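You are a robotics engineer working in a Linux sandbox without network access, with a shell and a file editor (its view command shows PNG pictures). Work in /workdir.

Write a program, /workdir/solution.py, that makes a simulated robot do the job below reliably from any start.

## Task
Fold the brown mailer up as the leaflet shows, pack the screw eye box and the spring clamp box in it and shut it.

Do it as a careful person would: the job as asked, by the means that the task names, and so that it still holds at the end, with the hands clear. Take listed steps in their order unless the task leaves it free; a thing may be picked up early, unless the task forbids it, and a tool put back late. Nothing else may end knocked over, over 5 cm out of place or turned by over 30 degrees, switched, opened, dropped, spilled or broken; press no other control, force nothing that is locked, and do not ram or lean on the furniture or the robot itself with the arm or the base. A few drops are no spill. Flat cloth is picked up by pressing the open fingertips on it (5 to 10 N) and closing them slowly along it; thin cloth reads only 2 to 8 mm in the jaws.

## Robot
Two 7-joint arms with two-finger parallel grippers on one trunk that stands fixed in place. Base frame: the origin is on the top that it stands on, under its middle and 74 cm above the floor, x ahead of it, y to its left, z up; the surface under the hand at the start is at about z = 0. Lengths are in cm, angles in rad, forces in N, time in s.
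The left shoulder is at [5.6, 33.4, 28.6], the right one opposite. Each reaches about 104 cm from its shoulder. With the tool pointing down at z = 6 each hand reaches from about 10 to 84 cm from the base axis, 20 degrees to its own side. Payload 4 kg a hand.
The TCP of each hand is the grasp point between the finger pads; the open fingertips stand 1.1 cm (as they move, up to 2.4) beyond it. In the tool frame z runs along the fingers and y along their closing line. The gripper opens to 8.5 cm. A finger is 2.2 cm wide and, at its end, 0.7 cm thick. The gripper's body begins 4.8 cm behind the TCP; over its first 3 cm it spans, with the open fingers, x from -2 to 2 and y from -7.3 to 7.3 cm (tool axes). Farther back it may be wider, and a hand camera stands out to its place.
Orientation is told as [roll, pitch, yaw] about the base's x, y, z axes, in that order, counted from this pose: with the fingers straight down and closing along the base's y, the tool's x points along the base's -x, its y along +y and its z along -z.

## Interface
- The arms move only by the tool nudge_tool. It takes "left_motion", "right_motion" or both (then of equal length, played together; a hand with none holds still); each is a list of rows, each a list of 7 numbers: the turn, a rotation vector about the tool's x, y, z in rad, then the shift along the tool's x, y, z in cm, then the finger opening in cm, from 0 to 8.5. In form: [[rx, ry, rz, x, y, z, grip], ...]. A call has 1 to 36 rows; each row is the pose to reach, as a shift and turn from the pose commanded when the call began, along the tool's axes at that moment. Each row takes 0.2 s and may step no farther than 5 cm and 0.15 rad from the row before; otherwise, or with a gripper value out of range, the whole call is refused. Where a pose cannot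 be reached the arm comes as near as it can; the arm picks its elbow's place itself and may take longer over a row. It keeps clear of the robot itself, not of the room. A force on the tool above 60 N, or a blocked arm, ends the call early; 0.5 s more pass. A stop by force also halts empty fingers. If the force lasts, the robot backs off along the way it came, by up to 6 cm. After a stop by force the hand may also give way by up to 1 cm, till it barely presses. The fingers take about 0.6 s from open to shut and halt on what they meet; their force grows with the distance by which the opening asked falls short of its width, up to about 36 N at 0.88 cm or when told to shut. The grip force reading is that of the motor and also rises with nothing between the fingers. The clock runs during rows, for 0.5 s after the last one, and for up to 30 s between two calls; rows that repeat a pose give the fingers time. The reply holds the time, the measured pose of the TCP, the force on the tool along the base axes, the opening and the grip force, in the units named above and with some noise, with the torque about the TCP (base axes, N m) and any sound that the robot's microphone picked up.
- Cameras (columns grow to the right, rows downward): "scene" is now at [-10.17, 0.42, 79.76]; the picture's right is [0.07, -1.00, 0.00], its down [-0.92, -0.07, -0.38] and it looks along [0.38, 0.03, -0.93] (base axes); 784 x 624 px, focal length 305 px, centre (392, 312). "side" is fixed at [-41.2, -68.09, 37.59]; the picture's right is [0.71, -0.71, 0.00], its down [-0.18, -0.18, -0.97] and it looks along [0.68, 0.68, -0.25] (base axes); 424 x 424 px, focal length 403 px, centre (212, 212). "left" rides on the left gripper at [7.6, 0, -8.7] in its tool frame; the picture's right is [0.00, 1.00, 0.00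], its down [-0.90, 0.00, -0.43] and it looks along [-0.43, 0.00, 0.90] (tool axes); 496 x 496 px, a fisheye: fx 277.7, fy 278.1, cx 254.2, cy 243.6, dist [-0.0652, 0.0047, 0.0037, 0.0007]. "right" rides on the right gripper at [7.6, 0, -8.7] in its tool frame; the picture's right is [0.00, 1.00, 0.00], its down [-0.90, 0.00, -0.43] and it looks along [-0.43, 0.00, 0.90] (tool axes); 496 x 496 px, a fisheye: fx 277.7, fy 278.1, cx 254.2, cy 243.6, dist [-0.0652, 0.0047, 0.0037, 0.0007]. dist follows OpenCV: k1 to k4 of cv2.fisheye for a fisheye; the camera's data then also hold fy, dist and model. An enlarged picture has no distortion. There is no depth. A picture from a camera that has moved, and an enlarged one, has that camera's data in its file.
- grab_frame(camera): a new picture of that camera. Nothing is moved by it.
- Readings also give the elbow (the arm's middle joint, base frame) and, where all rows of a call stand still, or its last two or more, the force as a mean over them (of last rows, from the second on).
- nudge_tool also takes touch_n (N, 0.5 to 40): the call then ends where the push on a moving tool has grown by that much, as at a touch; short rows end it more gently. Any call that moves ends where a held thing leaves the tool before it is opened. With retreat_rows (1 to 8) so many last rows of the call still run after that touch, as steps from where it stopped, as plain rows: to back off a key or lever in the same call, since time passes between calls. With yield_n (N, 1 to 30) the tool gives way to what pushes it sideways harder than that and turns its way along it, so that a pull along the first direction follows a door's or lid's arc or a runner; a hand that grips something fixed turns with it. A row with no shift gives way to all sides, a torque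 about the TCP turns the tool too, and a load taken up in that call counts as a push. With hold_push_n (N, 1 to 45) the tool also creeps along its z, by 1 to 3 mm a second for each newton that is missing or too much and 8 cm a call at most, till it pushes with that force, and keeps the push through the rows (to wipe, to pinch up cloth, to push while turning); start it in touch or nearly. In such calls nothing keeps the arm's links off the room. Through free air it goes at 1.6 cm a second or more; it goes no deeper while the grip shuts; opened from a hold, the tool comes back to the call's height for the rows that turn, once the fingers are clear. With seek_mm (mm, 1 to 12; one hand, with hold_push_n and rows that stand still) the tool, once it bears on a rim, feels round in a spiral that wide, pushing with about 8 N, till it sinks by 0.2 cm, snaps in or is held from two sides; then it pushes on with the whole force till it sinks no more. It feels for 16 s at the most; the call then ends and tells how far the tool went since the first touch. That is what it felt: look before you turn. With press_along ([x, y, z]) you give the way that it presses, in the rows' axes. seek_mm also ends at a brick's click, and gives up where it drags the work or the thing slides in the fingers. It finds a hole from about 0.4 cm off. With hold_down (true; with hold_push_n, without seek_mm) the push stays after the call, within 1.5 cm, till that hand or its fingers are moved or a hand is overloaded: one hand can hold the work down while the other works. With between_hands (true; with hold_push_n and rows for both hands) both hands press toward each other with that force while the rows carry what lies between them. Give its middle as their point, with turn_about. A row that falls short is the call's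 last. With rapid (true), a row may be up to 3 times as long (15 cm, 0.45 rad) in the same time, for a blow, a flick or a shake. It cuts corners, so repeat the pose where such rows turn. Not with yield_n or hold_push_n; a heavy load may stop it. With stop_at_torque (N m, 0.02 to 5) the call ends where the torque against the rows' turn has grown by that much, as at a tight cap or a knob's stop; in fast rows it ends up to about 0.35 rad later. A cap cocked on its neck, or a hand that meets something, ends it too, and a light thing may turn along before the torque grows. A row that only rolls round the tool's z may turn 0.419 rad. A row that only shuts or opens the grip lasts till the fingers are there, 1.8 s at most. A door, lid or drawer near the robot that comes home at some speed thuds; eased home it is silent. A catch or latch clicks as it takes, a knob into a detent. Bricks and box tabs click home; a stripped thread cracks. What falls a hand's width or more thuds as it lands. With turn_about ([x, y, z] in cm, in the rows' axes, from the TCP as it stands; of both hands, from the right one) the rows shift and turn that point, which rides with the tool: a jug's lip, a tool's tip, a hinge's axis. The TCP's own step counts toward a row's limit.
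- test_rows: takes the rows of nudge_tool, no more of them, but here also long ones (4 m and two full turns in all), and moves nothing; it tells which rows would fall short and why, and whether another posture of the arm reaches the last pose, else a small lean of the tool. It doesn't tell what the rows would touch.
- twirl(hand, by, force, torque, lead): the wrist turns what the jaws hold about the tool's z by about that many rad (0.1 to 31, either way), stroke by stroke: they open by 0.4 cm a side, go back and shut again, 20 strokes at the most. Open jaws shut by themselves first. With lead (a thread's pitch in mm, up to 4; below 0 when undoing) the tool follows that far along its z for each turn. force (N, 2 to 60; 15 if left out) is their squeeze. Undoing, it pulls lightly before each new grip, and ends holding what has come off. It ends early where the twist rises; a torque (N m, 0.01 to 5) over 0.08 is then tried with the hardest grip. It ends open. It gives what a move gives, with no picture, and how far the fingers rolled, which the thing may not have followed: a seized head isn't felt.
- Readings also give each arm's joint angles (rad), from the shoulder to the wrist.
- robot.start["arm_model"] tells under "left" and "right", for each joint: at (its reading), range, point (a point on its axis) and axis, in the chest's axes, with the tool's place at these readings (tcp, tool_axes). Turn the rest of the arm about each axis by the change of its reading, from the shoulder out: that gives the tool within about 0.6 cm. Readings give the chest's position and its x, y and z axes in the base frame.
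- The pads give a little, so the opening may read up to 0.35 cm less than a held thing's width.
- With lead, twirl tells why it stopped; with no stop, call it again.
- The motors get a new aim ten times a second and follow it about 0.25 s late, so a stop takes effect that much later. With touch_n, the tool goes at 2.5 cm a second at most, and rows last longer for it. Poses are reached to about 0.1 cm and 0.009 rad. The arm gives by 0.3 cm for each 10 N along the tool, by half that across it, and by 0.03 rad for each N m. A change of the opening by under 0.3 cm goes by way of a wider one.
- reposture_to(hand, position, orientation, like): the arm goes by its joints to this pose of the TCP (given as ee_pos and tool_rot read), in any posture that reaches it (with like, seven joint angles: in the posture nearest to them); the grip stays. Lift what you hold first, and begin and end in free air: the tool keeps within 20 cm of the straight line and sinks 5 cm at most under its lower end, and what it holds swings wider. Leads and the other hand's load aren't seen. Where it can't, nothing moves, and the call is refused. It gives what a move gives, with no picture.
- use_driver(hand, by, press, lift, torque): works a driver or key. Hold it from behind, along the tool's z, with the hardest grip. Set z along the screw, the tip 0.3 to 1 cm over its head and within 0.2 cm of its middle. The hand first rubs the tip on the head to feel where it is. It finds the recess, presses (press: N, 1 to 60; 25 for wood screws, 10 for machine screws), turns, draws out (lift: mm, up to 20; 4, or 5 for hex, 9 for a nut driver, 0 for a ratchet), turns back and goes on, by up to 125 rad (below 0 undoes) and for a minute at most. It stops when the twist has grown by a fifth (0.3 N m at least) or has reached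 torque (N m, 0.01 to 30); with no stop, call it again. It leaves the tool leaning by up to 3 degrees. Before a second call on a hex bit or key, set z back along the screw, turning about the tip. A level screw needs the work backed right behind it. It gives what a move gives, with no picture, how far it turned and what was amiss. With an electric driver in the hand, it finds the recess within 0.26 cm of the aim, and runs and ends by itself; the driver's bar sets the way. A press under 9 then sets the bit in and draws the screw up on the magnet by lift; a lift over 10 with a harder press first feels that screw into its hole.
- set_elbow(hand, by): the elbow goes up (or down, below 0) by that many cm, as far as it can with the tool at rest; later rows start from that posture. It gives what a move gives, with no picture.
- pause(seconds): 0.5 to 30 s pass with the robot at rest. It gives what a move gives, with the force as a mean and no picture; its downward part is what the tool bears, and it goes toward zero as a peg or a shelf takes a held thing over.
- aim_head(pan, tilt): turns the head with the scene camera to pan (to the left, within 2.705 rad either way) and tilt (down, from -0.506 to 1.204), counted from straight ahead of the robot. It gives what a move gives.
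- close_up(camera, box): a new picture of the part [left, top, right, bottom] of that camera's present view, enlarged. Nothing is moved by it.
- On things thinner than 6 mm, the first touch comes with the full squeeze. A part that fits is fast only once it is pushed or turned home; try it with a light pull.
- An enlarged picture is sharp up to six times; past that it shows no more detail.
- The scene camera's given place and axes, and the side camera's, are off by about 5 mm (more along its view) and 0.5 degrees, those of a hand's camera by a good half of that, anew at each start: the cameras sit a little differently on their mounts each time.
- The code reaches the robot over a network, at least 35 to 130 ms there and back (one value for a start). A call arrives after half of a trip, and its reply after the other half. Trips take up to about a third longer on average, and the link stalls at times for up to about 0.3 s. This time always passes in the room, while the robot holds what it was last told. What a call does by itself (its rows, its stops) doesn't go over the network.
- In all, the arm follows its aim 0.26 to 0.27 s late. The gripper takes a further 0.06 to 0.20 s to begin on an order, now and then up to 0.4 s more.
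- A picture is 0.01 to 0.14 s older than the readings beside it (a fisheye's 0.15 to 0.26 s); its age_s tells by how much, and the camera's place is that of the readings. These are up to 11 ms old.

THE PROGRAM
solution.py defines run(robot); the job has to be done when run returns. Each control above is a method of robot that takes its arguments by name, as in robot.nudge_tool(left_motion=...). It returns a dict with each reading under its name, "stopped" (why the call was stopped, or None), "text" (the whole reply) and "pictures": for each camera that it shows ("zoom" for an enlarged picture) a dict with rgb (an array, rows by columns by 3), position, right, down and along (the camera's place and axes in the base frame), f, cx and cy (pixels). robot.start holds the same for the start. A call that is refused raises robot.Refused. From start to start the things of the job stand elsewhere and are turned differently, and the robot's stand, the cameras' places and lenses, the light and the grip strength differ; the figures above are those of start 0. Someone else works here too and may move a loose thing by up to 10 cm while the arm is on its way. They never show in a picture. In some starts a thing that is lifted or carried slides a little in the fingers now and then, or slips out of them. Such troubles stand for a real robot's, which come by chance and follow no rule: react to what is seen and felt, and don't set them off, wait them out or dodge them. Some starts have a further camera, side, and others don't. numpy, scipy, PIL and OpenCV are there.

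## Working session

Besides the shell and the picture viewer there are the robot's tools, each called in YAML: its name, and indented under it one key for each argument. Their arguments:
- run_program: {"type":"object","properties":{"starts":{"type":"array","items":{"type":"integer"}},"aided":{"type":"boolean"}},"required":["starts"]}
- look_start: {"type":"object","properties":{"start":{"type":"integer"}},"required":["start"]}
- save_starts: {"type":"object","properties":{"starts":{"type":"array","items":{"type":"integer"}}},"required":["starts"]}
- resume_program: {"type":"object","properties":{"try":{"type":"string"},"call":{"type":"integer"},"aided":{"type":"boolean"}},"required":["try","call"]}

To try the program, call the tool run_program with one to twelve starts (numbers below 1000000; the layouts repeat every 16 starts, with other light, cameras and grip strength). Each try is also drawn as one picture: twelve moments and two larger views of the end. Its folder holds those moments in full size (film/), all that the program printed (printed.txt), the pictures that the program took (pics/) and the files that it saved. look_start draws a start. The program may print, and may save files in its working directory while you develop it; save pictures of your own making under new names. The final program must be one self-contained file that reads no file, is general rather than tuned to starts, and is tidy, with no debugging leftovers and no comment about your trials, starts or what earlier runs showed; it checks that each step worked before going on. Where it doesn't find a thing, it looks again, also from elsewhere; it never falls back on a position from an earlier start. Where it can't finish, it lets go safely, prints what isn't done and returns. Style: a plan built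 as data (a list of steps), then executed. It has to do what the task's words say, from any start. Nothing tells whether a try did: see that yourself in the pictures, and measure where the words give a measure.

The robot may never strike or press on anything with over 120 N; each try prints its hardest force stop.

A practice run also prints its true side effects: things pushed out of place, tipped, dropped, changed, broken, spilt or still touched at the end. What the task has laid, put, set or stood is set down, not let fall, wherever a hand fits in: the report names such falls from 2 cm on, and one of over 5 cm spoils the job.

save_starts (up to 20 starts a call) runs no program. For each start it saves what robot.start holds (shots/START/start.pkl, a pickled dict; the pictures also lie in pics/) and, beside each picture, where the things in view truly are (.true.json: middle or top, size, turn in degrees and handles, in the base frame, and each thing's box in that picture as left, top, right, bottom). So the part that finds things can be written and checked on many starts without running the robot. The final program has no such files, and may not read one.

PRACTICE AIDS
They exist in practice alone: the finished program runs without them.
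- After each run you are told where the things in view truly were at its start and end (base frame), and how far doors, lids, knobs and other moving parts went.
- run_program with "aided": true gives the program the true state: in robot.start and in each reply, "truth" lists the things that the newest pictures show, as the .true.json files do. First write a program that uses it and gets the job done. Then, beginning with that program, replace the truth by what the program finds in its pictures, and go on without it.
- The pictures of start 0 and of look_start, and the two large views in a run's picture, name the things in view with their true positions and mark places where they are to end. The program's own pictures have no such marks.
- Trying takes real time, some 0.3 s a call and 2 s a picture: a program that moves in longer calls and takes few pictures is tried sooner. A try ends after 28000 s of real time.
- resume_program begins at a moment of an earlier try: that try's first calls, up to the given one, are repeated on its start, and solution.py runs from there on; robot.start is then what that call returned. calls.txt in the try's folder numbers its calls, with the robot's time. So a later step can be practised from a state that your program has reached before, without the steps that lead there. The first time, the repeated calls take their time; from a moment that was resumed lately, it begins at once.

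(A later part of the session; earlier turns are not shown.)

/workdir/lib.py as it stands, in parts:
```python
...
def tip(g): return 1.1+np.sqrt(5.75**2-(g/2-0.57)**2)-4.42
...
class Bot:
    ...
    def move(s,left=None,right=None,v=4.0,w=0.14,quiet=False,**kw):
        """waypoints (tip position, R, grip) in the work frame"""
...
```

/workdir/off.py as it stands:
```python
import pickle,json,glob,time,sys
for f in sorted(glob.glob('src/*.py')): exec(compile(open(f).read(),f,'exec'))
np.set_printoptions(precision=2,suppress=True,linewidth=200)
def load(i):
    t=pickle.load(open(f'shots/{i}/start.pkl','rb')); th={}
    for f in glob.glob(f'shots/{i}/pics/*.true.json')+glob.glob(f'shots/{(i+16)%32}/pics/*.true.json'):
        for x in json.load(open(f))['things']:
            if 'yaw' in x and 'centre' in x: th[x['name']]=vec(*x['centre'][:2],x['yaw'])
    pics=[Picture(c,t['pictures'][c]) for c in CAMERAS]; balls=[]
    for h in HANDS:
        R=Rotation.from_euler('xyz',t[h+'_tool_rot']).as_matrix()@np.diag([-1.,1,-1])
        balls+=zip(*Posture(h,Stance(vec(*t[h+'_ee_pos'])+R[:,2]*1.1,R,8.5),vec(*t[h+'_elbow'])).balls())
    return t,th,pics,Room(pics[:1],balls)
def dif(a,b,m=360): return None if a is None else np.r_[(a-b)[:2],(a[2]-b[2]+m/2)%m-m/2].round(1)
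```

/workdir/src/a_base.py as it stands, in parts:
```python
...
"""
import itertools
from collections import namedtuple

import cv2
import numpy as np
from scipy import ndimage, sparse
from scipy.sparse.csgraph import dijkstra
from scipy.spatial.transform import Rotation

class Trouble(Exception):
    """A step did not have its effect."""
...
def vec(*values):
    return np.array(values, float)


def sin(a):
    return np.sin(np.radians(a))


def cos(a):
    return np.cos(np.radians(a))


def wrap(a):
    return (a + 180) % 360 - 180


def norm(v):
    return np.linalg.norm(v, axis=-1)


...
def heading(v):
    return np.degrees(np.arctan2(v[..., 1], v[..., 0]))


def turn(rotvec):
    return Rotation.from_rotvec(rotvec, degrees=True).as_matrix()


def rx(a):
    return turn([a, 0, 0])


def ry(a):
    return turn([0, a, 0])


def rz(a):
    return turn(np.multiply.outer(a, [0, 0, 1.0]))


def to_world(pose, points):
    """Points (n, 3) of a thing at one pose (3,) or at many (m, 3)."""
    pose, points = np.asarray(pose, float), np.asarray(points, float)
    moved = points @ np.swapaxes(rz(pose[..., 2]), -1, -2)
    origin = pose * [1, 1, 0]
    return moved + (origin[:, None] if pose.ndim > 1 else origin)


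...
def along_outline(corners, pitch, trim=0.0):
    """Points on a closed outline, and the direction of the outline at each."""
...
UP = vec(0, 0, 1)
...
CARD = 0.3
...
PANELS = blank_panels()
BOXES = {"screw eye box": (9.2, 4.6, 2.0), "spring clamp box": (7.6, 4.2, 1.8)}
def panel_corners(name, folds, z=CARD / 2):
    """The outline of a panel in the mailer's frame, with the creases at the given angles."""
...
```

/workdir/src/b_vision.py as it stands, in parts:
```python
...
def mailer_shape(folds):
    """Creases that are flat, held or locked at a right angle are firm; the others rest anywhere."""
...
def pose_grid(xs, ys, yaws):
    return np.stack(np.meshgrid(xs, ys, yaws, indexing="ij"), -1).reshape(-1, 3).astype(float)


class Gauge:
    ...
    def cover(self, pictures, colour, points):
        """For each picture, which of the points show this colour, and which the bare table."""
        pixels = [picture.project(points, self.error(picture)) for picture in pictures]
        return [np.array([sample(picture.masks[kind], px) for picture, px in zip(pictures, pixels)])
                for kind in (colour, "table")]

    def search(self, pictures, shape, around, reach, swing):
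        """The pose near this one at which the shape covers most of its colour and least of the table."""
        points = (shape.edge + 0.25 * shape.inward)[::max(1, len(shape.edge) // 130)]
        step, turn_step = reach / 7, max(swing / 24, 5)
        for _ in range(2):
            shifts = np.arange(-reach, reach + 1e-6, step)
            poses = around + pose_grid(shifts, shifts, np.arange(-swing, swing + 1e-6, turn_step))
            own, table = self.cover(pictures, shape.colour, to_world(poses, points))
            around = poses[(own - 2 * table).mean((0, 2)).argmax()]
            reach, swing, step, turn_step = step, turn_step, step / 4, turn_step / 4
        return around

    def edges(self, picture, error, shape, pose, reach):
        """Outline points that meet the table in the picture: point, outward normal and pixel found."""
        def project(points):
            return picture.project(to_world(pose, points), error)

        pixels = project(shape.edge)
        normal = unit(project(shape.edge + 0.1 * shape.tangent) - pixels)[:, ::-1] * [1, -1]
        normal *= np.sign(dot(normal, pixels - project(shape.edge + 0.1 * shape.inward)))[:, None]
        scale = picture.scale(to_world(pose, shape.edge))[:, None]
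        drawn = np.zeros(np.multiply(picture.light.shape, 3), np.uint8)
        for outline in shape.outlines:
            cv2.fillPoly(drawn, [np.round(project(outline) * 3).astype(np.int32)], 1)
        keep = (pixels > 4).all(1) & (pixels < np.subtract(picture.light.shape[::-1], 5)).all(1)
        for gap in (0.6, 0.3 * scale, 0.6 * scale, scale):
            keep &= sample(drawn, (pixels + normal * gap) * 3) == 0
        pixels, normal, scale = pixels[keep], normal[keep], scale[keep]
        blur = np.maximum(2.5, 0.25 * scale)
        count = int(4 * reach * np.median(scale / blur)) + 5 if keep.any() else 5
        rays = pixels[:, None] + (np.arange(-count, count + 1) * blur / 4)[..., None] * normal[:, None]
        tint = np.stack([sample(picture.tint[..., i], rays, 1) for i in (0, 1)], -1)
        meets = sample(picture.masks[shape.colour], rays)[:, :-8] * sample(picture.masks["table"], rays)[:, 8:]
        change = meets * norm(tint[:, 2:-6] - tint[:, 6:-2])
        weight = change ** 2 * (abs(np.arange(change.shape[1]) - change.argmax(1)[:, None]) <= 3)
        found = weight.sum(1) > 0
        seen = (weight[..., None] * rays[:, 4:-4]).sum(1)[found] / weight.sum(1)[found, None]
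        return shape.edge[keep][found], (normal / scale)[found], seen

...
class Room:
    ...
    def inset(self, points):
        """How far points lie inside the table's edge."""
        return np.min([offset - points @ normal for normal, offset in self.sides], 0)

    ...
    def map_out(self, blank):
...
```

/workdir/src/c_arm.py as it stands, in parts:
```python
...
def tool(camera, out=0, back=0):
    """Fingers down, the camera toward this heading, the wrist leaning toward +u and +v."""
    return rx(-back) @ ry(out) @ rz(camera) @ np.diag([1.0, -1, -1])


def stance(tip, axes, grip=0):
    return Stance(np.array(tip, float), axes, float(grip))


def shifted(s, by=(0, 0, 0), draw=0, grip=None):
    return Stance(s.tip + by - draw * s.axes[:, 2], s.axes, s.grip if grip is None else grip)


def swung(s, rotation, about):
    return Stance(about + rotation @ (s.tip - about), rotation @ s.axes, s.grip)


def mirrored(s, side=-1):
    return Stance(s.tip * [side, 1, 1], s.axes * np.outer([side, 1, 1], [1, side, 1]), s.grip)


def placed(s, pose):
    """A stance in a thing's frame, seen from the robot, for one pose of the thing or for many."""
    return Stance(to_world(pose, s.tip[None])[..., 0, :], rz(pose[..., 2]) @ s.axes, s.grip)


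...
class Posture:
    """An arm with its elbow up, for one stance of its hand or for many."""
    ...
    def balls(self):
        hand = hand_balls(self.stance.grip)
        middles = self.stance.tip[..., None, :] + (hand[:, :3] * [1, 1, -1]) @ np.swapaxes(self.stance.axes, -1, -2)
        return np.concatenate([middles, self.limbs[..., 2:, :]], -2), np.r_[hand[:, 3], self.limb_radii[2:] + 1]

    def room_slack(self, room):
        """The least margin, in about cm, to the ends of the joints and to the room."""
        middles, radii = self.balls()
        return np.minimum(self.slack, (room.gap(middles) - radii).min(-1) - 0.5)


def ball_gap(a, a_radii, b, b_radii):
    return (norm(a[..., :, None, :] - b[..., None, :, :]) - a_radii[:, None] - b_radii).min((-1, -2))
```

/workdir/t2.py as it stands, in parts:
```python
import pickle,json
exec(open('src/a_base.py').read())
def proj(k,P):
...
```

```bash
cd /workdir && cat > src/d_stages.py <<'EOF'

# ---------------------------------------------------------------- the job as steps
#
# A stage is written for a "work" hand on the mailer's +u side and a "hold" hand on its -u side.
# cast() mirrors it where needed and gives the two roles to the left and the right hand.

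Step = namedtuple("Step", "action paths options")
Stage = namedtuple("Stage", "steps folds sweep held_before held_after")
Task = namedtuple("Task", "rank name stage choices")


def step(action, work=(), hold=(), **options):
    paths = {"work": work, "hold": hold}
    return Step(action, {role: [p] if isinstance(p, Stance) else p for role, p in paths.items() if p}, options)


def cast(steps, work_hand, side=1):
    hands = {"work": work_hand, "hold": OTHER[work_hand]}
    return [Step(action, {hands[role]: [mirrored(s, side) for s in path] for role, path in paths.items()}, options)
            for action, paths, options in steps]


def above(s, z):
    return shifted(s, UP * (z - s.tip[2]))


def opened(s, grip):
    return shifted(s, grip=grip)


def card_points(*states):
    """Points on the card as its creases go through these states."""
    between = [{name: a.get(name, 0) * (1 - t) + b[name] * t for name in b}
               for a, b in zip(states, states[1:]) for t in (0.2, 0.45, 0.7)]
    points = np.vstack([along_outline(panel_corners(name, folds), 3)[0]
                        for folds in (*states, *between) for name in PANELS])
    return points[np.unique(np.rint(points / 3), axis=0, return_index=True)[1]]


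def rolled_points(points, side, pivot, angle):
    about = vec(-side * pivot, 0, 0)
    return about + (points - about) @ ry(side * angle)


def wall_grip(high=False):
    """The pinch on the front wall by which the mailer is held and carried; high, it clears the contents."""
    return stance((-5.5, -5.4, 3 if high else 1.4), tool(180))


def rolled_grip(pivot, angle):
    return swung(wall_grip(), ry(-angle), vec(-pivot, 0, 0))


def take_wall(high):
    grip = wall_grip(high)
    wide = shifted(grip, (0, -1.8, 0), grip=7.5)
    return [step("reach", hold=above(wide, 9)),
            step("look"),
            step("move", hold=[above(wide, 9), wide, opened(grip, 2.5), opened(grip, 2), grip, grip]),
            step("take", hold=grip)]


def leave_wall(high):
    grip = wall_grip(high)
    wide = shifted(grip, (0, -1.2, 0), grip=5)
    return [step("move", hold=[opened(grip, 2.5)] * 3 + [wide, above(wide, 9)]), step("leave")]


def front_wall(folds, side, lean):
    """One stroke pries the wall's edge off the table by friction, a second gets under it."""
    def pad(angle, radius, lift=0.0, u=-2.8, tilt=6):
        edge = vec(u, -5.4 - radius * cos(angle), lift + radius * sin(angle))
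        return stance(edge + rx(tilt) @ vec(0, 1.75, 0), tool(180, 0, -tilt), 3.5)

    floor, grip = stance((3.2, 2.6, CARD + 1.1 * sin(lean)), tool(0, lean), 4), wall_grip()
    steps = [
        step("reach", work=above(floor, 4), hold=pad(0, 6.3, 4)),
        step("look"),
        step("move", work=above(floor, 1.5), hold=pad(0, 6.3, 0.8)),
        step("press", work=floor, force=32),
        step("press", hold=pad(0, 6.1), force=2.5),
        step("press", hold=pad(0, 5.4), force=15, way=(0, 1, 0), bearing=True),
        step("move", hold=[pad(a, 5.4 + 0.3 * sin(a)) for a in range(4, 45, 4)], pace=1, bearing=True),
        step("move", hold=[pad(35, 5), pad(25, 6.5), pad(0, 6.5, 0.4), pad(0, 6.5, 0.3, -5.5, 15)]
             + [pad(a, 5, -1.1, -5.5, 15) for a in range(15, 86, 10)], pace=1.5),
        step("move", hold=[shifted(grip, (0, 0.6, 0), grip=3), opened(grip, 1.2), grip, grip], pace=1.5),
        step("move", work=above(floor, 9)),
        step("take", hold=grip),
    ]
    return Stage(steps, {**folds, "front": 45}, card_points(folds, {**folds, "front": 90}), False, True)


def back_wall(folds, side):
    """The blank is rolled till a wing stands clear; lifted by that wing, floor and back wall rise in turn."""
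    def pad(floor, wall, depth=1.8, push=0.2):
        slope = floor + wall
        lean, grip = np.interp(slope, [45, 80], [18, 4]), np.interp(slope, [20, 60], [8.5, 5])
        edge = vec(10.2, -5.4 - push, 0.15) + rx(floor) @ vec(0, 10.8, 0) + rx(slope) @ vec(0, 14.8, 0)
        return stance(edge - rx(-lean) @ vec(0, grip / 2, depth), tool(0, 0, lean), grip)

    near = pad(7, 0, push=-1.5)
    steps = [
        step("reach", work=above(near, 9)),
        step("look"),
        step("move", work=above(near, 9), hold=rolled_grip(14, 9)),
        step("move", work=[near, pad(7, 0)], pace=1.5),
        step("move", work=[pad(12, 0), pad(18, 0)], hold=[rolled_grip(14, 5), wall_grip()], pace=2),
        step("move", work=[pad(25, 0), pad(32, 3), pad(38, 6, 2, 0.1)]
             + [pad(43, a, 2.2, 0) for a in (13, 20, 28, 36, 44, 52)], pace=2),
        step("wait", seconds=1.5),
        step("move", work=[pad(43, 35, 2.2, 0), pad(30, 27, 2, -0.5), pad(15, 22, 2, -1), pad(0, 20, 1.5, -2),
                           above(pad(0, 20, 1.5, -2), 14)], pace=3),
    ]
    lifted = [vec(0, -5.4, 0) + (card_points({**folds, "front": 90 + a, "back": a}) + [0, 5.4, 0]) @ rx(-a)
              for a in (12, 28, 45)]
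    sweep = np.vstack(lifted + [rolled_points(card_points(folds), side, 14, 9)])
    return Stage(steps, {**folds, "front": 76, "back": 20}, sweep, True, True)


def creases(folds, side):
    """Both walls are pressed far over, so that they spring back to upright and no farther."""
    def behind(wall, angle, radius):
        v = 5.4 + radius * cos(angle) + 0.15 * sin(angle) + np.interp(angle, [90, 135], [1.25, 0.65])
        return stance((3, wall * v, 0.15 + radius * sin(angle) - 0.15 * cos(angle)), tool(0))

    def at_flap(angle, gap=0.0):
        lean = np.interp(angle, [15, 50], [10, 0])
        edge = vec(3, 5.4 + gap, 0.15) + rx(angle) @ vec(0, 20.5, 0)
        return stance(edge + rx(-lean) @ vec(0, 1.25, -2.7), tool(0, 0, lean))

    far_side = stance((-19.2, 0, CARD), tool(180), 6)
    steps = [
        step("reach", work=above(at_flap(12, 2), 9), hold=above(far_side, 4)),
        step("look"),
        step("move", work=at_flap(12, 2), hold=above(far_side, 1.3)),
        step("press", hold=far_side, force=25),
        step("move", work=[at_flap(12, 0.3)] + [at_flap(a) for a in range(20, 77, 8)]
             + [behind(1, a, 17.5) for a in (90, 105, 120, 128)] + [behind(1, 133, 12), behind(1, 134, 6)], pace=3),
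        step("move", work=[behind(1, a, 6) for a in (141, 148, 155, 162)], pace=0.4),
        step("wait", seconds=3),
        step("move", work=[behind(1, 134, 6), behind(1, 131, 12)]
             + [behind(1, a, 17.5) for a in (126, 112, 100, 88, 74)]
             + [stance((3, v, z), tool(0)) for v, z in ((12, 23), (-9, 23), (-9, 3.5))]
             + [behind(-1, a, np.interp(a, [90, 130], [3.5, 4.6])) for a in (90, 105, 120, 134)], pace=3.5),
        step("move", work=[behind(-1, a, 4.6) for a in (144, 154, 164)], pace=0.4),
        step("wait", seconds=2),
        step("move", work=[behind(-1, a, 4.4) for a in (130, 110, 90, 70)] + [stance((3, -9, 9), tool(0))], pace=3),
        step("move", hold=above(far_side, 9)),
    ]
    ears_bent = {(ear, s): -12 for ear in ("front ear", "back ear") for s in (1, -1)}
    sweep = card_points(folds, {**folds, "back": 90}, {**folds, "back": 160})
    return Stage(steps, {**folds, "front": 87, "back": 88, **ears_bent}, sweep, False, False)


def ears(folds, side):
    """The back ear is drawn round under the wing by an open finger, the front ear pushed by the shut ones."""
    back = [stance(tip, tool(*angles), grip) for tip, angles, grip in (
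        ((17.8, 5.7, 1.6), (30, 17, 6), 8.5), ((15.5, 5.1, 1.2), (32, 18, 6), 8.5), ((13.9, 1.3, 1.3), (10, 18, 4), 8),
        ((11.6, 0.4, 1.4), (-18, 18, -2), 6), ((9.6, 0.5, 1.6), (-50, 12, -11), 4.5), ((7.2, 1.4, 1.5), (-85, 4, -16), 4),
        ((5, 1.7, 1.2), (-90, 0, -17), 4), ((3.7, 3.05, 1.1), (-90, 0, -22), 4))]
    front = [stance((u, v, 2.4), tool(-90, 8)) for u, v in (
        (11.4, -8.4), (12.6, -5.8), (12.6, -4.4), (11.8, -3), (10.3, -2), (8.9, -1.7), (7.3, -2.1), (6.2, -3))]
    steps = [
        step("reach", work=above(back[0], 8)),
        step("look"),
        step("move", work=[above(back[0], 8)] + back, pace=2),
        step("wait", seconds=1.5),
        step("move", work=[back[-2], back[-3], shifted(back[-3], (0, -2.5, 5)), above(front[0], 7.4), front[0]]),
        step("move", work=front[1:], pace=2),
        step("wait", seconds=1.5),
        step("move", work=[front[-2], front[-3], above(front[-3], 9)]),
    ]
    after = {**folds, ("front ear", side): 87, ("back ear", side): 87}
    return Stage(steps, after, card_points(folds), True, True)


def side_wall(folds, side):
    """The mailer is rolled to get under the wall's edge; the wall is raised, rolled in, pinched and pressed home."""
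    def ramp(u, z, lean=25, gap=0.0):
        axes = tool(-90, lean, -5)
        return stance(vec(u, -0.4, z) + 2.3 * axes[:, 2] + ry(lean) @ vec(1.25 + gap, 0, 0), axes)

    def raised(angle):
        edge = ry(-angle) @ vec(11.3, 0, -0.15)
        return ramp(9.3 + edge[0], 0.25 + edge[2], np.interp(angle, [30, 80], [25, 0]))

    def astride(inner, z, grip):
        return stance((inner + grip / 2, -0.9, z), tool(-90, 0, -7), grip)

    pivot = 9.4 if ("outer", -side) in folds else 20.6
    roll = np.degrees(np.arcsin(6 / (20.6 + pivot)))
    near, pinch, top = ramp(20.3, 5.4, gap=1.2), astride(8.95, 2.2, 0), stance((8.9, 0.5, 6.05), tool(-90, 0, -12))
    steps = [
        step("reach", work=shifted(near, (1, 0, 4))),
        step("look"),
        step("move", work=[shifted(near, (1, 0, 2)), near], hold=rolled_grip(pivot, roll), pace=2),
        step("move", work=ramp(20.3, 5.4)),
        step("move", work=[ramp(19.9, 5.5), raised(30)], hold=[rolled_grip(pivot, roll / 2), wall_grip()]),
        step("move", work=[raised(a) for a in (45, 60, 75, 90)], pace=2.5),
        step("move", work=[astride(*row) for row in (
            (8.3, 9.2, 0), (6.3, 8.2, 0), (4.8, 6.7, 0), (5.2, 6.6, 5), (5.2, 4.8, 5), (5.2, 3.2, 4.6), (5.8, 2.4, 3.7),
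            (7, 2.2, 2.5), (8, 2.2, 1.5), (8.6, 2.2, 0.7))] + [pinch] * 3, pace=2),
        step("move", work=[opened(pinch, 2.5)] * 3 + [above(opened(pinch, 2.5), 7.5), above(top, 7.5), above(top, 6.8)]),
        step("press", work=top, force=14),
        step("move", work=above(top, 9)),
        step("listen", sound="click"),
    ]
    after = {**folds, ("outer", side): 90, ("top", side): 90, ("inner", side): 90}
    sweep = np.vstack([card_points(folds, {**folds, ("outer", side): 90}),
                       rolled_points(card_points(folds), side, pivot, roll)])
    return Stage(steps, after, sweep, True, True)


def box_grip(name, lean, end):
    """A grip across a small box, in its frame; the camera and the lean are toward this end."""
    offset = 1.4 if lean < 25 else 0
    grip = stance((offset, 0, 0.35 + 1.1 * sin(lean)), tool(0, lean), BOXES[name][1] - 1)
    return swung(grip, rz(end), vec(0, 0, 0))


def pick_box(name, grip, height):
    width = BOXES[name][1]
    wide = opened(grip, width + 2.6)
    return [step("reach", work=above(wide, 7), frame=name),
            step("look", frame=name),
            step("move", work=[above(wide, 4), wide], frame=name, pace=2.5),
            step("move", work=[opened(grip, width + 0.6), grip, grip], frame=name),
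            step("move", work=above(grip, height), frame=name, pace=2),
            step("take", work=grip, frame=name)]


def pack(folds, side, name, u, lean):
    """The two boxes lie side by side, each from the front wall to the back wall."""
    down = shifted(placed(box_grip(name, lean, 0), vec(u, 0.2, -90)), CARD * UP)
    over, free = shifted(down, (0, -0.2, 0)), opened(down, BOXES[name][1] + 0.6)
    steps = [
        step("reach", work=shifted(down, (0, -2.5, 8))),
        step("look"),
        step("move", work=[shifted(over, 7 * UP), shifted(over, 2 * UP), shifted(down, 0.1 * UP)], pace=1.2),
        step("leave"),
        step("move", work=[free] * 3 + [shifted(free, (0, -0.5, 8))], pace=2),
    ]
    return Stage(steps, folds, card_points(folds), False, False)


LID_HINGE = vec(0, 5.4, 5.65)


def on_lid(s, lid):
    """A stance given from the hinge of the upright lid, with the lid tilted forward."""
    return shifted(swung(s, rx(lid), vec(0, 0, 0)), LID_HINGE)


def flap(folds, side):
    """The flap is pinched from the side and turned; it keeps enough spring to hold the lid shut."""
    def pinch(angle, grip=0.0, draw=0):
        s = swung(stance((4, 0, 12.7), tool(0, 55), grip), rx(angle), vec(0, 0, 10.4))
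        return shifted(on_lid(s, 0), draw=draw)

    steps = [
        step("reach", work=pinch(0, 6, 7)),
        step("look"),
        step("move", work=[pinch(0, 6, 7), pinch(0, 6), pinch(0, 2), pinch(0), pinch(0)]),
        step("feel", work=pinch(0), what="flap"),
        step("move", work=[pinch(a) for a in range(14, 113, 14)]),
        step("wait", seconds=1.5),
        step("move", work=[pinch(90), pinch(66)] + [pinch(66, 2.5)] * 3 + [pinch(66, 2.5, 8)]),
    ]
    return Stage(steps, {**folds, "flap": 60}, card_points(folds), True, True)


def shut(folds, side):
    """Both hands fold the wings in; one then tucks the flap in while the other backs the mailer."""
    def wing(angle, lid=0, grip=0.0, draw=0.0):
        s = swung(stance((10.8, 0, 5.8), tool(0, 20), grip), rz(-angle), vec(8.2, 0, 0))
        return shifted(on_lid(s, lid), draw=draw)

    def both(action, path, **options):
        return step(action, work=path, hold=[mirrored(s) for s in path], **options)

    def ridge(lid, angle):
        rear = LID_HINGE + rx(lid) @ vec(0, 0.15, 5.4)
        fore = LID_HINGE + rx(lid) @ (vec(0, 0, 10.4) + rx(angle) @ vec(0, 0.15, 2.7))
        return stance((rear + fore) / 2, tool(180, 0, -heading((rear - fore)[1:])), norm(rear - fore))

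    drawn = wing(90, 44, 2.5, 4.2)
    away = [wing(90, 44, 2.5)] * 3 + [drawn, shifted(swung(drawn, rx(-8), drawn.tip), (7, 0, 1))]
    backstop = [stance((17, 0, 12), tool(-90)), stance((15, 8, 9), tool(10, 15)),
                stance((8, 8.5, 3), tool(60, 25, 8)), stance((1.5, 7, 2), tool(60, 25, 8))]
    top = stance((0, -3.5, 5.4), tool(180))
    steps = [
        both("reach", [wing(0, 0, 4.5, 7)]),
        step("look"),
        both("move", [wing(0, 0, 4.5, 7), wing(0, 0, 4.5), wing(0, 0, 1.5), wing(0), wing(0)]),
        both("feel", [wing(0)], what="wing"),
        both("move", [wing(a) for a in (15, 30, 45, 60, 75, 93)]
             + [wing(93, 10), wing(93, 20), wing(92, 33), wing(90, 44)]),
        step("move", hold=[mirrored(s) for s in away] + [
            stance((-15, -3, 19), tool(-90), 2.5), stance((-6, -1, 19), tool(180), 8),
            shifted(ridge(44, 55), draw=4, grip=7.5), ridge(45, 58)]),
        step("move", work=away + backstop),
        step("move", hold=[ridge(*angles) for angles in ((49, 72), (53, 87), (57, 100), (62, 110), (68, 108), (73, 102))],
             pace=0.6),
        step("move", hold=[stance((0, -1.5, 7), tool(180), 7), stance((0, -1.5, 10), tool(180), 7), above(top, 10)]),
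        step("move", hold=[above(top, 6.5), top, top], pace=1.5),
        step("move", work=[shifted(backstop[-1], (0, 2, 0)), shifted(backstop[-1], (3, 2, 10))],
             hold=[top, above(top, 12)]),
    ]
    after = {**folds, "front": 90, "back": 90, "lid": 90, "flap": 90, ("wing", 1): 90, ("wing", -1): 90}
    return Stage(steps, after, card_points(folds), False, False)


def choices(**options):
    return [dict(zip(options, values)) for values in itertools.product(*options.values())]


# Tasks of equal rank may be done in either order.
JOB = [
    Task(1, "raise the front wall", front_wall, choices(side=(1, -1), lean=(6, 22))),
    Task(2, "raise the back wall", back_wall, choices(side=(1, -1))),
    Task(3, "crease both walls", creases, choices(side=(1, -1))),
    Task(4, "fold in the right ears", ears, choices(side=[1])),
    Task(4, "fold in the left ears", ears, choices(side=[-1])),
    Task(5, "roll in the right wall", side_wall, choices(side=[1])),
    Task(5, "roll in the left wall", side_wall, choices(side=[-1])),
    Task(6, "pack the screw eye box", pack, choices(side=[1], name=["screw eye box"], u=[-2.7], lean=(5, 20))),
    Task(7, "pack the spring clamp box", pack, choices(side=[1], name=["spring clamp box"], u=[3.3], lean=(5, 20))),
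    Task(8, "fold the flap", flap, choices(side=(1, -1))),
    Task(9, "shut the lid", shut, choices(side=(1, -1))),
]

EOF
cat > src/e_planner.py <<'EOF'

# ---------------------------------------------------------------- planning

MAILER = "mailer"


def penalty(slack):
    """The cost of a margin, counted in cells of carrying."""
    return np.where(slack < -2, np.inf, 60 * np.exp(-np.clip(slack, -2, 20) / 1.1))


def key_stances(steps):
    """The stances of both hands wherever one of them has moved on noticeably."""
    now = {}
    for _, paths, _ in steps:
        for i in range(max(map(len, paths.values()), default=0)):
            moved = {hand: s for hand, path in paths.items() for s in path[i:i + 1] if hand not in now
                     or norm(s.tip - now[hand].tip) + 20 * abs(s.axes - now[hand].axes).max() > 4}
            if moved:
                now.update(moved)
                yield list(moved), dict(now)


def box_discs(pose):
    return to_world(pose, [(-2.3, 0, 0), (2.3, 0, 0)])


class Planner:
    """Chooses where the mailer lies for each stage, which hand does what, and how it gets there.

    A state is a cell of a grid of poses and a grasp: none, or the work hand and side of a held mailer.
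    """
    GRASPS = [None] + list(itertools.product(HANDS, (1, -1)))
    CELL = vec(2, 2, 10)
    TAKE, LEAVE, DRAG, CLEAR_AWAY = 14, 4, 6, 30
    BOX_RADIUS = 4.2

    def __init__(self, room, poses, tasks):
        self.room, self.poses, self.tasks = room, dict(poses), tasks
        self.loose = [task.choices[0]["name"] for task in tasks if task.stage is pack]
        self.low = np.minimum(vec(4, -52, -180), poses[MAILER] // self.CELL * self.CELL) + poses[MAILER] % self.CELL
        high = np.maximum(vec(52, 52, 180), poses[MAILER] + [1, 1, 0])
        axes = [np.arange(*span) for span in zip(self.low, high, self.CELL)]
        self.size = tuple(map(len, axes))
        self.grid = pose_grid(*axes)
        self.solved, self.holding = {}, {}

    def cell(self, poses):
        return np.ravel_multi_index(np.rint((poses - self.low) / self.CELL).astype(int).T, self.size, mode="wrap")

    def arm_cost(self, steps, poses, cost):
        """Adds the cost of the arms' margins in these steps, at each of the poses."""
        slack = np.full((3, len(poses)), 20.0)
        alive = np.flatnonzero(cost < np.inf)
        for moved, stances in key_stances(steps):
            if not len(alive):
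                break
            postures = {hand: Posture(hand, placed(s, poses[alive])) for hand, s in stances.items()}
            margins = {HANDS.index(hand): postures[hand].room_slack(self.room) for hand in moved}
            if len(postures) == 2:
                a, b = postures.values()
                margins[2] = ball_gap(a.limbs, a.limb_radii, b.limbs, b.limb_radii) + 1
            for row, margin in margins.items():
                slack[row, alive] = np.minimum(slack[row, alive], margin)
            alive = alive[slack[:, alive].min(0) > -2]
        return cost + penalty(slack).sum(0)

    def card_cost(self, points, supports, cost):
        """Adds the cost of the card's margins: to the room, to the table's edge and to the loose boxes."""
        cost = cost + penalty(self.room.inset(to_world(self.grid, supports)).min(1))
        alive = np.flatnonzero(cost < np.inf)
        world = to_world(self.grid[alive], points)
        low = world[:, points[:, 2] < 2.5]
        cost[alive] += penalty(self.room.gap(world, card=True).min(1)) - np.minimum(self.room.inset(low).min(1), 0)
        for name in self.loose:
            gap = np.min([norm(low - disc).min(1) for disc in box_discs(self.poses[name])], 0)
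            cost[alive] += (gap < self.BOX_RADIUS + 0.5) * self.CLEAR_AWAY / 3
        return cost

    def hold_costs(self, high):
        """For each grasp, the arm's cost of holding the wall and of taking or leaving it."""
        if high not in self.holding:
            on_table = np.where(self.room.inset(self.grid * [1, 1, 0]) > 3, 0, np.inf)
            self.holding[high] = [np.array([self.arm_cost(cast(steps, *grasp), self.grid, on_table)
                                            for grasp in self.GRASPS[1:]])
                                  for steps in (take_wall(high)[-1:], take_wall(high))]
        return self.holding[high]

    def best_grip(self, name, hand, leans):
        """The cheapest grip on a loose box where it lies, and its cost."""
        grips = [box_grip(name, lean, end) for lean in leans for end in (0, 180)]
        costs = [self.arm_cost(cast(pick_box(name, grip, 9), hand), self.poses[name][None], vec(lean / 10))[0]
                 for grip, lean in zip(grips, np.repeat(leans, 2))]
        return min(costs), grips[np.argmin(costs)]

    def fetch_cost(self, hand, name, lean, **_):
        direct = self.best_grip(name, hand, [lean])[0] + penalty(norm(self.grid[:, :2] - self.poses[name][:2]) - 20)
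        return direct, self.best_grip(name, hand, range(0, 50, 8))[0] + self.CLEAR_AWAY

    def solve(self, tasks, folds):
        """The cost to finish from every state, the ways to go on, and the costs of moving between states."""
        key = tuple(task.name for task in tasks)
        if not tasks:
            return np.zeros((len(self.GRASPS), len(self.grid))), None, None, None
        if key in self.solved:
            return self.solved[key]
        floor = panel_corners("floor", {})
        lying = self.card_cost(card_points(folds), floor, np.zeros(len(self.grid)))
        value, ways = np.full((len(self.GRASPS), len(self.grid)), np.inf), []
        for task in (task for task in tasks if task.rank == tasks[0].rank):
            for choice, hand in itertools.product(task.choices, HANDS):
                stage = task.stage(folds, **choice)
                steps = cast(stage.steps, hand, choice["side"])
                cost = self.arm_cost(steps, self.grid, np.where(lying < np.inf, 0, np.inf))
                pressed = [path[0].tip for action, paths, _ in steps if action == "press" for path in paths.values()]
                cost = self.card_cost(stage.sweep, [*floor, *pressed], cost)
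                if task.stage is pack:
                    cost += np.minimum(*self.fetch_cost(hand, **choice))
                grasp = self.GRASPS.index((hand, choice["side"]))
                before, after = grasp * stage.held_before, grasp * stage.held_after
                cost += self.solve([other for other in tasks if other is not task], stage.folds)[0][after]
                value[before] = np.minimum(value[before], cost)
                ways.append((cost, before, after, task, choice, hand, stage._replace(steps=steps)))
        hold, regrip = self.hold_costs(self.is_filled(tasks))
        toll = lying / 4 + np.vstack([np.full(len(self.grid), np.inf if folds else self.DRAG), 1 + hold / 4])
        self.solved[key] = self.spread(value, toll, regrip), ways, toll, regrip
        return self.solved[key]

    @staticmethod
    def is_filled(tasks):
        return sum(task.stage is pack for task in tasks) < len(BOXES)

    def spread(self, value, toll, regrip):
        cross = ndimage.generate_binary_structure(3, 1)[None]
        while True:
            beside = ndimage.minimum_filter(np.pad(value.reshape(-1, *self.size), [(0, 0)] * 3 + [(1, 1)], "wrap"),
                                            footprint=cross, mode="nearest")[..., 1:-1]
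            better = np.minimum(value, beside.reshape(value.shape) + toll)
            better[0] = np.minimum(better[0], (better[1:] + regrip).min(0) + self.TAKE)
            better[1:] = np.minimum(better[1:], better[0] + regrip + self.LEAVE)
            if (better == value).all():
                return value
            value = better

    def straighten(self, path, toll):
        """Drops the corners of a path of poses where the straight line is no tighter."""
        line = np.linspace(path[0], path[-1], len(path))
        if len(path) < 4 or toll[self.cell(line)].sum() < 1.15 * toll[self.cell(np.array(path))].sum():
            return [path[-1]]
        corner = 1 + np.argmax(norm((path - line) / self.CELL)[1:-1])
        return self.straighten(path[:corner + 1], toll) + self.straighten(path[corner:], toll)

    def plan(self, folds, grasp):
        """The steps that finish the job."""
        tasks, pose, held = self.tasks, self.poses[MAILER], self.GRASPS.index(grasp)
        steps, path, swept, clearing = [], [pose], [], []
        if self.solve(tasks, folds)[0][held, self.cell(pose)] == np.inf:
            raise Trouble("the arms cannot work on the mailer where it lies")
        while tasks:
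            value, ways, toll, regrip = self.solve(tasks, folds)
            cell, high = self.cell(pose), self.is_filled(tasks)
            moves = [(way[0][cell] - 1e-6, "work", way) for way in ways if way[1] == held]
            moves += [(value[held, self.cell(pose + shift)] + toll[held, cell], "shift", shift)
                      for shift in (*np.diag(self.CELL), *np.diag(-self.CELL))]
            moves += [(value[0, cell] + regrip[held - 1, cell] + self.LEAVE, "regrip", 0)] if held else [
                (value[i + 1, cell] + cost + self.TAKE, "regrip", i + 1) for i, cost in enumerate(regrip[:, cell])]
            _, kind, detail = min(moves, key=lambda move: move[0])
            swept.append(to_world(pose, card_points(folds)))
            if kind == "shift":
                pose = pose + detail
                path.append(pose)
                continue
            if len(path) > 1:
                steps += self.transport(path, toll[held], self.GRASPS[held], high)
                path = [pose]
            if kind == "regrip":
                new = cast(leave_wall(high) if held else take_wall(high), *self.GRASPS[held or detail])
                steps += new if held else self.make_way(new, pose) + new
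                held = detail
            else:
                _, _, held, task, choice, hand, stage = detail
                new = stage.steps
                if task.stage is pack:
                    clearing += self.clear_away(hand, choice, cell, np.vstack(swept))
                    name = choice["name"]
                    pick = cast(pick_box(name, self.best_grip(name, hand, [choice["lean"]])[1], 4), hand)
                    steps += self.make_way(new, pose, self.world_stances(pick, self.poses[name])) + pick
                steps += new + [step("finish", task=task, folds=stage.folds)]
                swept.append(to_world(pose, stage.sweep))
                tasks, folds = [other for other in tasks if other is not task], stage.folds
            swept += [Posture(hand, s).balls()[0] for hand, s in self.world_stances(new, pose)]
        return clearing + steps

    @staticmethod
    def world_stances(steps, pose):
        return [(hand, placed(stances[hand], pose)) for moved, stances in key_stances(steps) for hand in moved]

    def make_way(self, steps, pose, more=()):
        """Parks the hand that these steps leave idle."""
        busy = [*more, *self.world_stances(steps, pose)]
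        return [step("park", hand=OTHER[busy[0][0]], clear_of=[s for _, s in busy])]

    def transport(self, path, toll, grasp, high):
        corners = self.straighten(path, toll)
        if grasp is None:
            return [step("drag", goal=corner) for corner in corners]
        grips = [placed(mirrored(wall_grip(high), grasp[1]), pose) for pose in path]
        return [step("park", hand=grasp[0], clear_of=grips), step("carry", corners=corners)]

    def clear_away(self, hand, choice, cell, swept):
        """Steps that first set a box aside, if it lies in the mailer's way or cannot be packed from where it is."""
        name, swept = choice["name"], cKDTree(swept[swept[:, 2] < 4] * [1, 1, 0])
        direct, indirect = self.fetch_cost(hand, **choice)
        if direct[cell] <= indirect and swept.query(box_discs(self.poses[name]))[0].min() > self.BOX_RADIUS:
            return []
        grip, width = self.best_grip(name, hand, range(0, 50, 8))[1], BOXES[name][1]
        pick, spots = cast(pick_box(name, grip, 4), hand), self.grid * [1, 1, 0]
        cost = penalty(self.room.inset(spots) - 5) + penalty(self.room.gap(spots) - 6)
        cost += penalty(swept.query(spots)[0] - 6) + penalty(norm(spots - spots[cell]) - 20)
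        cost += norm(spots[:, :2] - self.poses[name][:2]) / 6 + abs(wrap(self.grid[:, 2] - self.poses[name][2])) / 60
        for other in set(self.loose) - {name}:
            cost += penalty(norm(spots[:, :2] - self.poses[other][:2]) - 13)
        cost = self.arm_cost(pick, self.grid, cost)
        cost = np.min([self.arm_cost(cast(pick_box(name, box_grip(name, choice["lean"], end), 9), hand), self.grid, cost)
                       for end in (0, 180)], 0)
        if cost.min() == np.inf:
            raise Trouble(f"there is no free place for the {name}")
        spot = self.grid[cost.argmin()]
        down = placed(grip, spot)
        put = cast([step("reach", work=above(down, 4), frame=None),
                    step("move", work=shifted(down, 0.1 * UP), frame=None, pace=1.5),
                    step("leave", at=spot),
                    step("move", work=[opened(down, width + 2)] * 3 + [above(opened(down, width + 2), 6)], frame=None)],
                   hand)
        way = self.make_way(put, vec(0, 0, 0), self.world_stances(pick, self.poses[name]))
        self.poses[name] = spot
        return way + pick + put

EOF
python3 - <<'EOF'
import re
p='src/a_base.py'; s=open(p).read()
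s=s.replace("import itertools\n","import itertools\nimport re\n").replace("from scipy import ndimage, sparse\nfrom scipy.sparse.csgraph import dijkstra\n","from scipy import ndimage\nfrom scipy.spatial import cKDTree\n")
s=s.replace("""    return turn(np.multiply.outer(a, [0, 0, 1.0]))
""","""    c, s, zero = cos(a), sin(a), np.zeros(np.shape(a))
    return np.stack([c, -s, zero, s, c, zero, zero, zero, zero + 1], -1).reshape(*np.shape(a), 3, 3)
""")
open(p,'w').write(s)
p='src/b_vision.py'; s=open(p).read()
a=s.index("        points = (shape.edge + 0.25"); b=s.index("    def edges(")
s=s[:a]+'''        step, turn_step = reach / 7, max(swing / 24, 5)
        for _ in range(3):
            points = (shape.edge + (0.2 + step / 2) * shape.inward)[::max(1, len(shape.edge) // 130)]
            shifts = np.arange(-reach, reach + 1e-6, step)
            poses = around + pose_grid(shifts, shifts, np.arange(-swing, swing + 1e-6, turn_step))
            own, table = self.cover(pictures, shape.colour, to_world(poses, points))
            around = poses[(own - 2 * table).mean((0, 2)).argmax()]
            reach, swing, step, turn_step = 2 * step, 2 * turn_step, step / 2.5, turn_step / 2.5
        return around

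'''+s[b:]
open(p,'w').write(s)
EOF
cat > t5.py <<'EOF'
exec(open('off.py').read())
for i in map(int,sys.argv[1:]):
    t,th,pics,room=load(i); sh=mailer_shape({}); p=th['brown mailer']; room.map_out([to_world(p,o) for o in sh.outlines])
    t0=time.time(); P=Planner(room,{MAILER:p,**{n:th[n] for n in BOXES}},JOB)
    try: S=P.plan({},None)
    except Trouble as e:
        print(i,e,[ (k[0],np.round(v[0].min())) for k,v in P.solved.items()]); continue
    o=[]
    for a,paths,op in S:
        if a=='carry': o.append('>'.join('(%d,%d,%d)'%tuple(c) for c in op['corners']))
        if a=='drag': o.append('DRAG(%d,%d,%d)'%tuple(op['goal']))
        if a=='take': h=list(paths)[0]; o.append(h[0].upper()+(op['frame'][:3] if 'frame' in op else '+-'[int(paths[h][0].tip[0]<0)]))
        if a=='leave' and op: o.append('PUT(%d,%d)'%tuple(op['at'][:2]))
        if a=='finish': o.append(op['task'].stage.__name__[:5]+'|')
    print(i,'%.0fs'%(time.time()-t0),round(P.solve(JOB,{})[0][0,P.cell(p)]),*o)
EOF
python3 t5.py 2 0 3
```

```text
2 20s 436 DRAG(24,-10,124) L- front| (24,-2,124)>(24,-4,214) L+ (24,-6,224) back_| (28,-6,274) creas| L+ ears| (24,-6,284)>(24,-6,354) L- ears| side_| (24,-6,434)>(28,-2,444) L+ (28,-2,454) side_| Lscr pack| Rspr pack| L+ (26,7,464) flap| (30,7,454)>(30,9,444) shut|
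0 20s 741 Rspr PUT(45,-51) R- (11,4,-89)>(11,4,-129)>(13,4,-139)>(15,-5,-189)>(21,-21,-199) L+ front| (29,-21,-189) back_| (29,-19,-189) creas| L+ (29,-19,-199)>(23,-19,-199) ears| (23,-17,-199) L- (23,-15,-219)>(25,-9,-229)>(25,-9,-269) ears| (25,-7,-279) R- side_| L+ (29,-7,-269) side_| (23,-7,-279) Lscr pack| Rspr pack| L- (23,-11,-299)>(21,-13,-399) flap| (29,-15,-369) shut|
3 20s 680 DRAG(27,42,-133) L- (31,38,-263)>(31,32,-273)>(33,30,-333) R- front| back_| (33,26,-333) creas| R- (33,28,-333)>(29,30,-333) ears| L+ (29,30,-283)>(29,24,-253) ears| (29,24,-263) side_| (31,24,-263) R- (31,22,-263) side_| Lscr pack| Rspr pack| R- flap| (27,12,-253)>(27,10,-223) shut|
```

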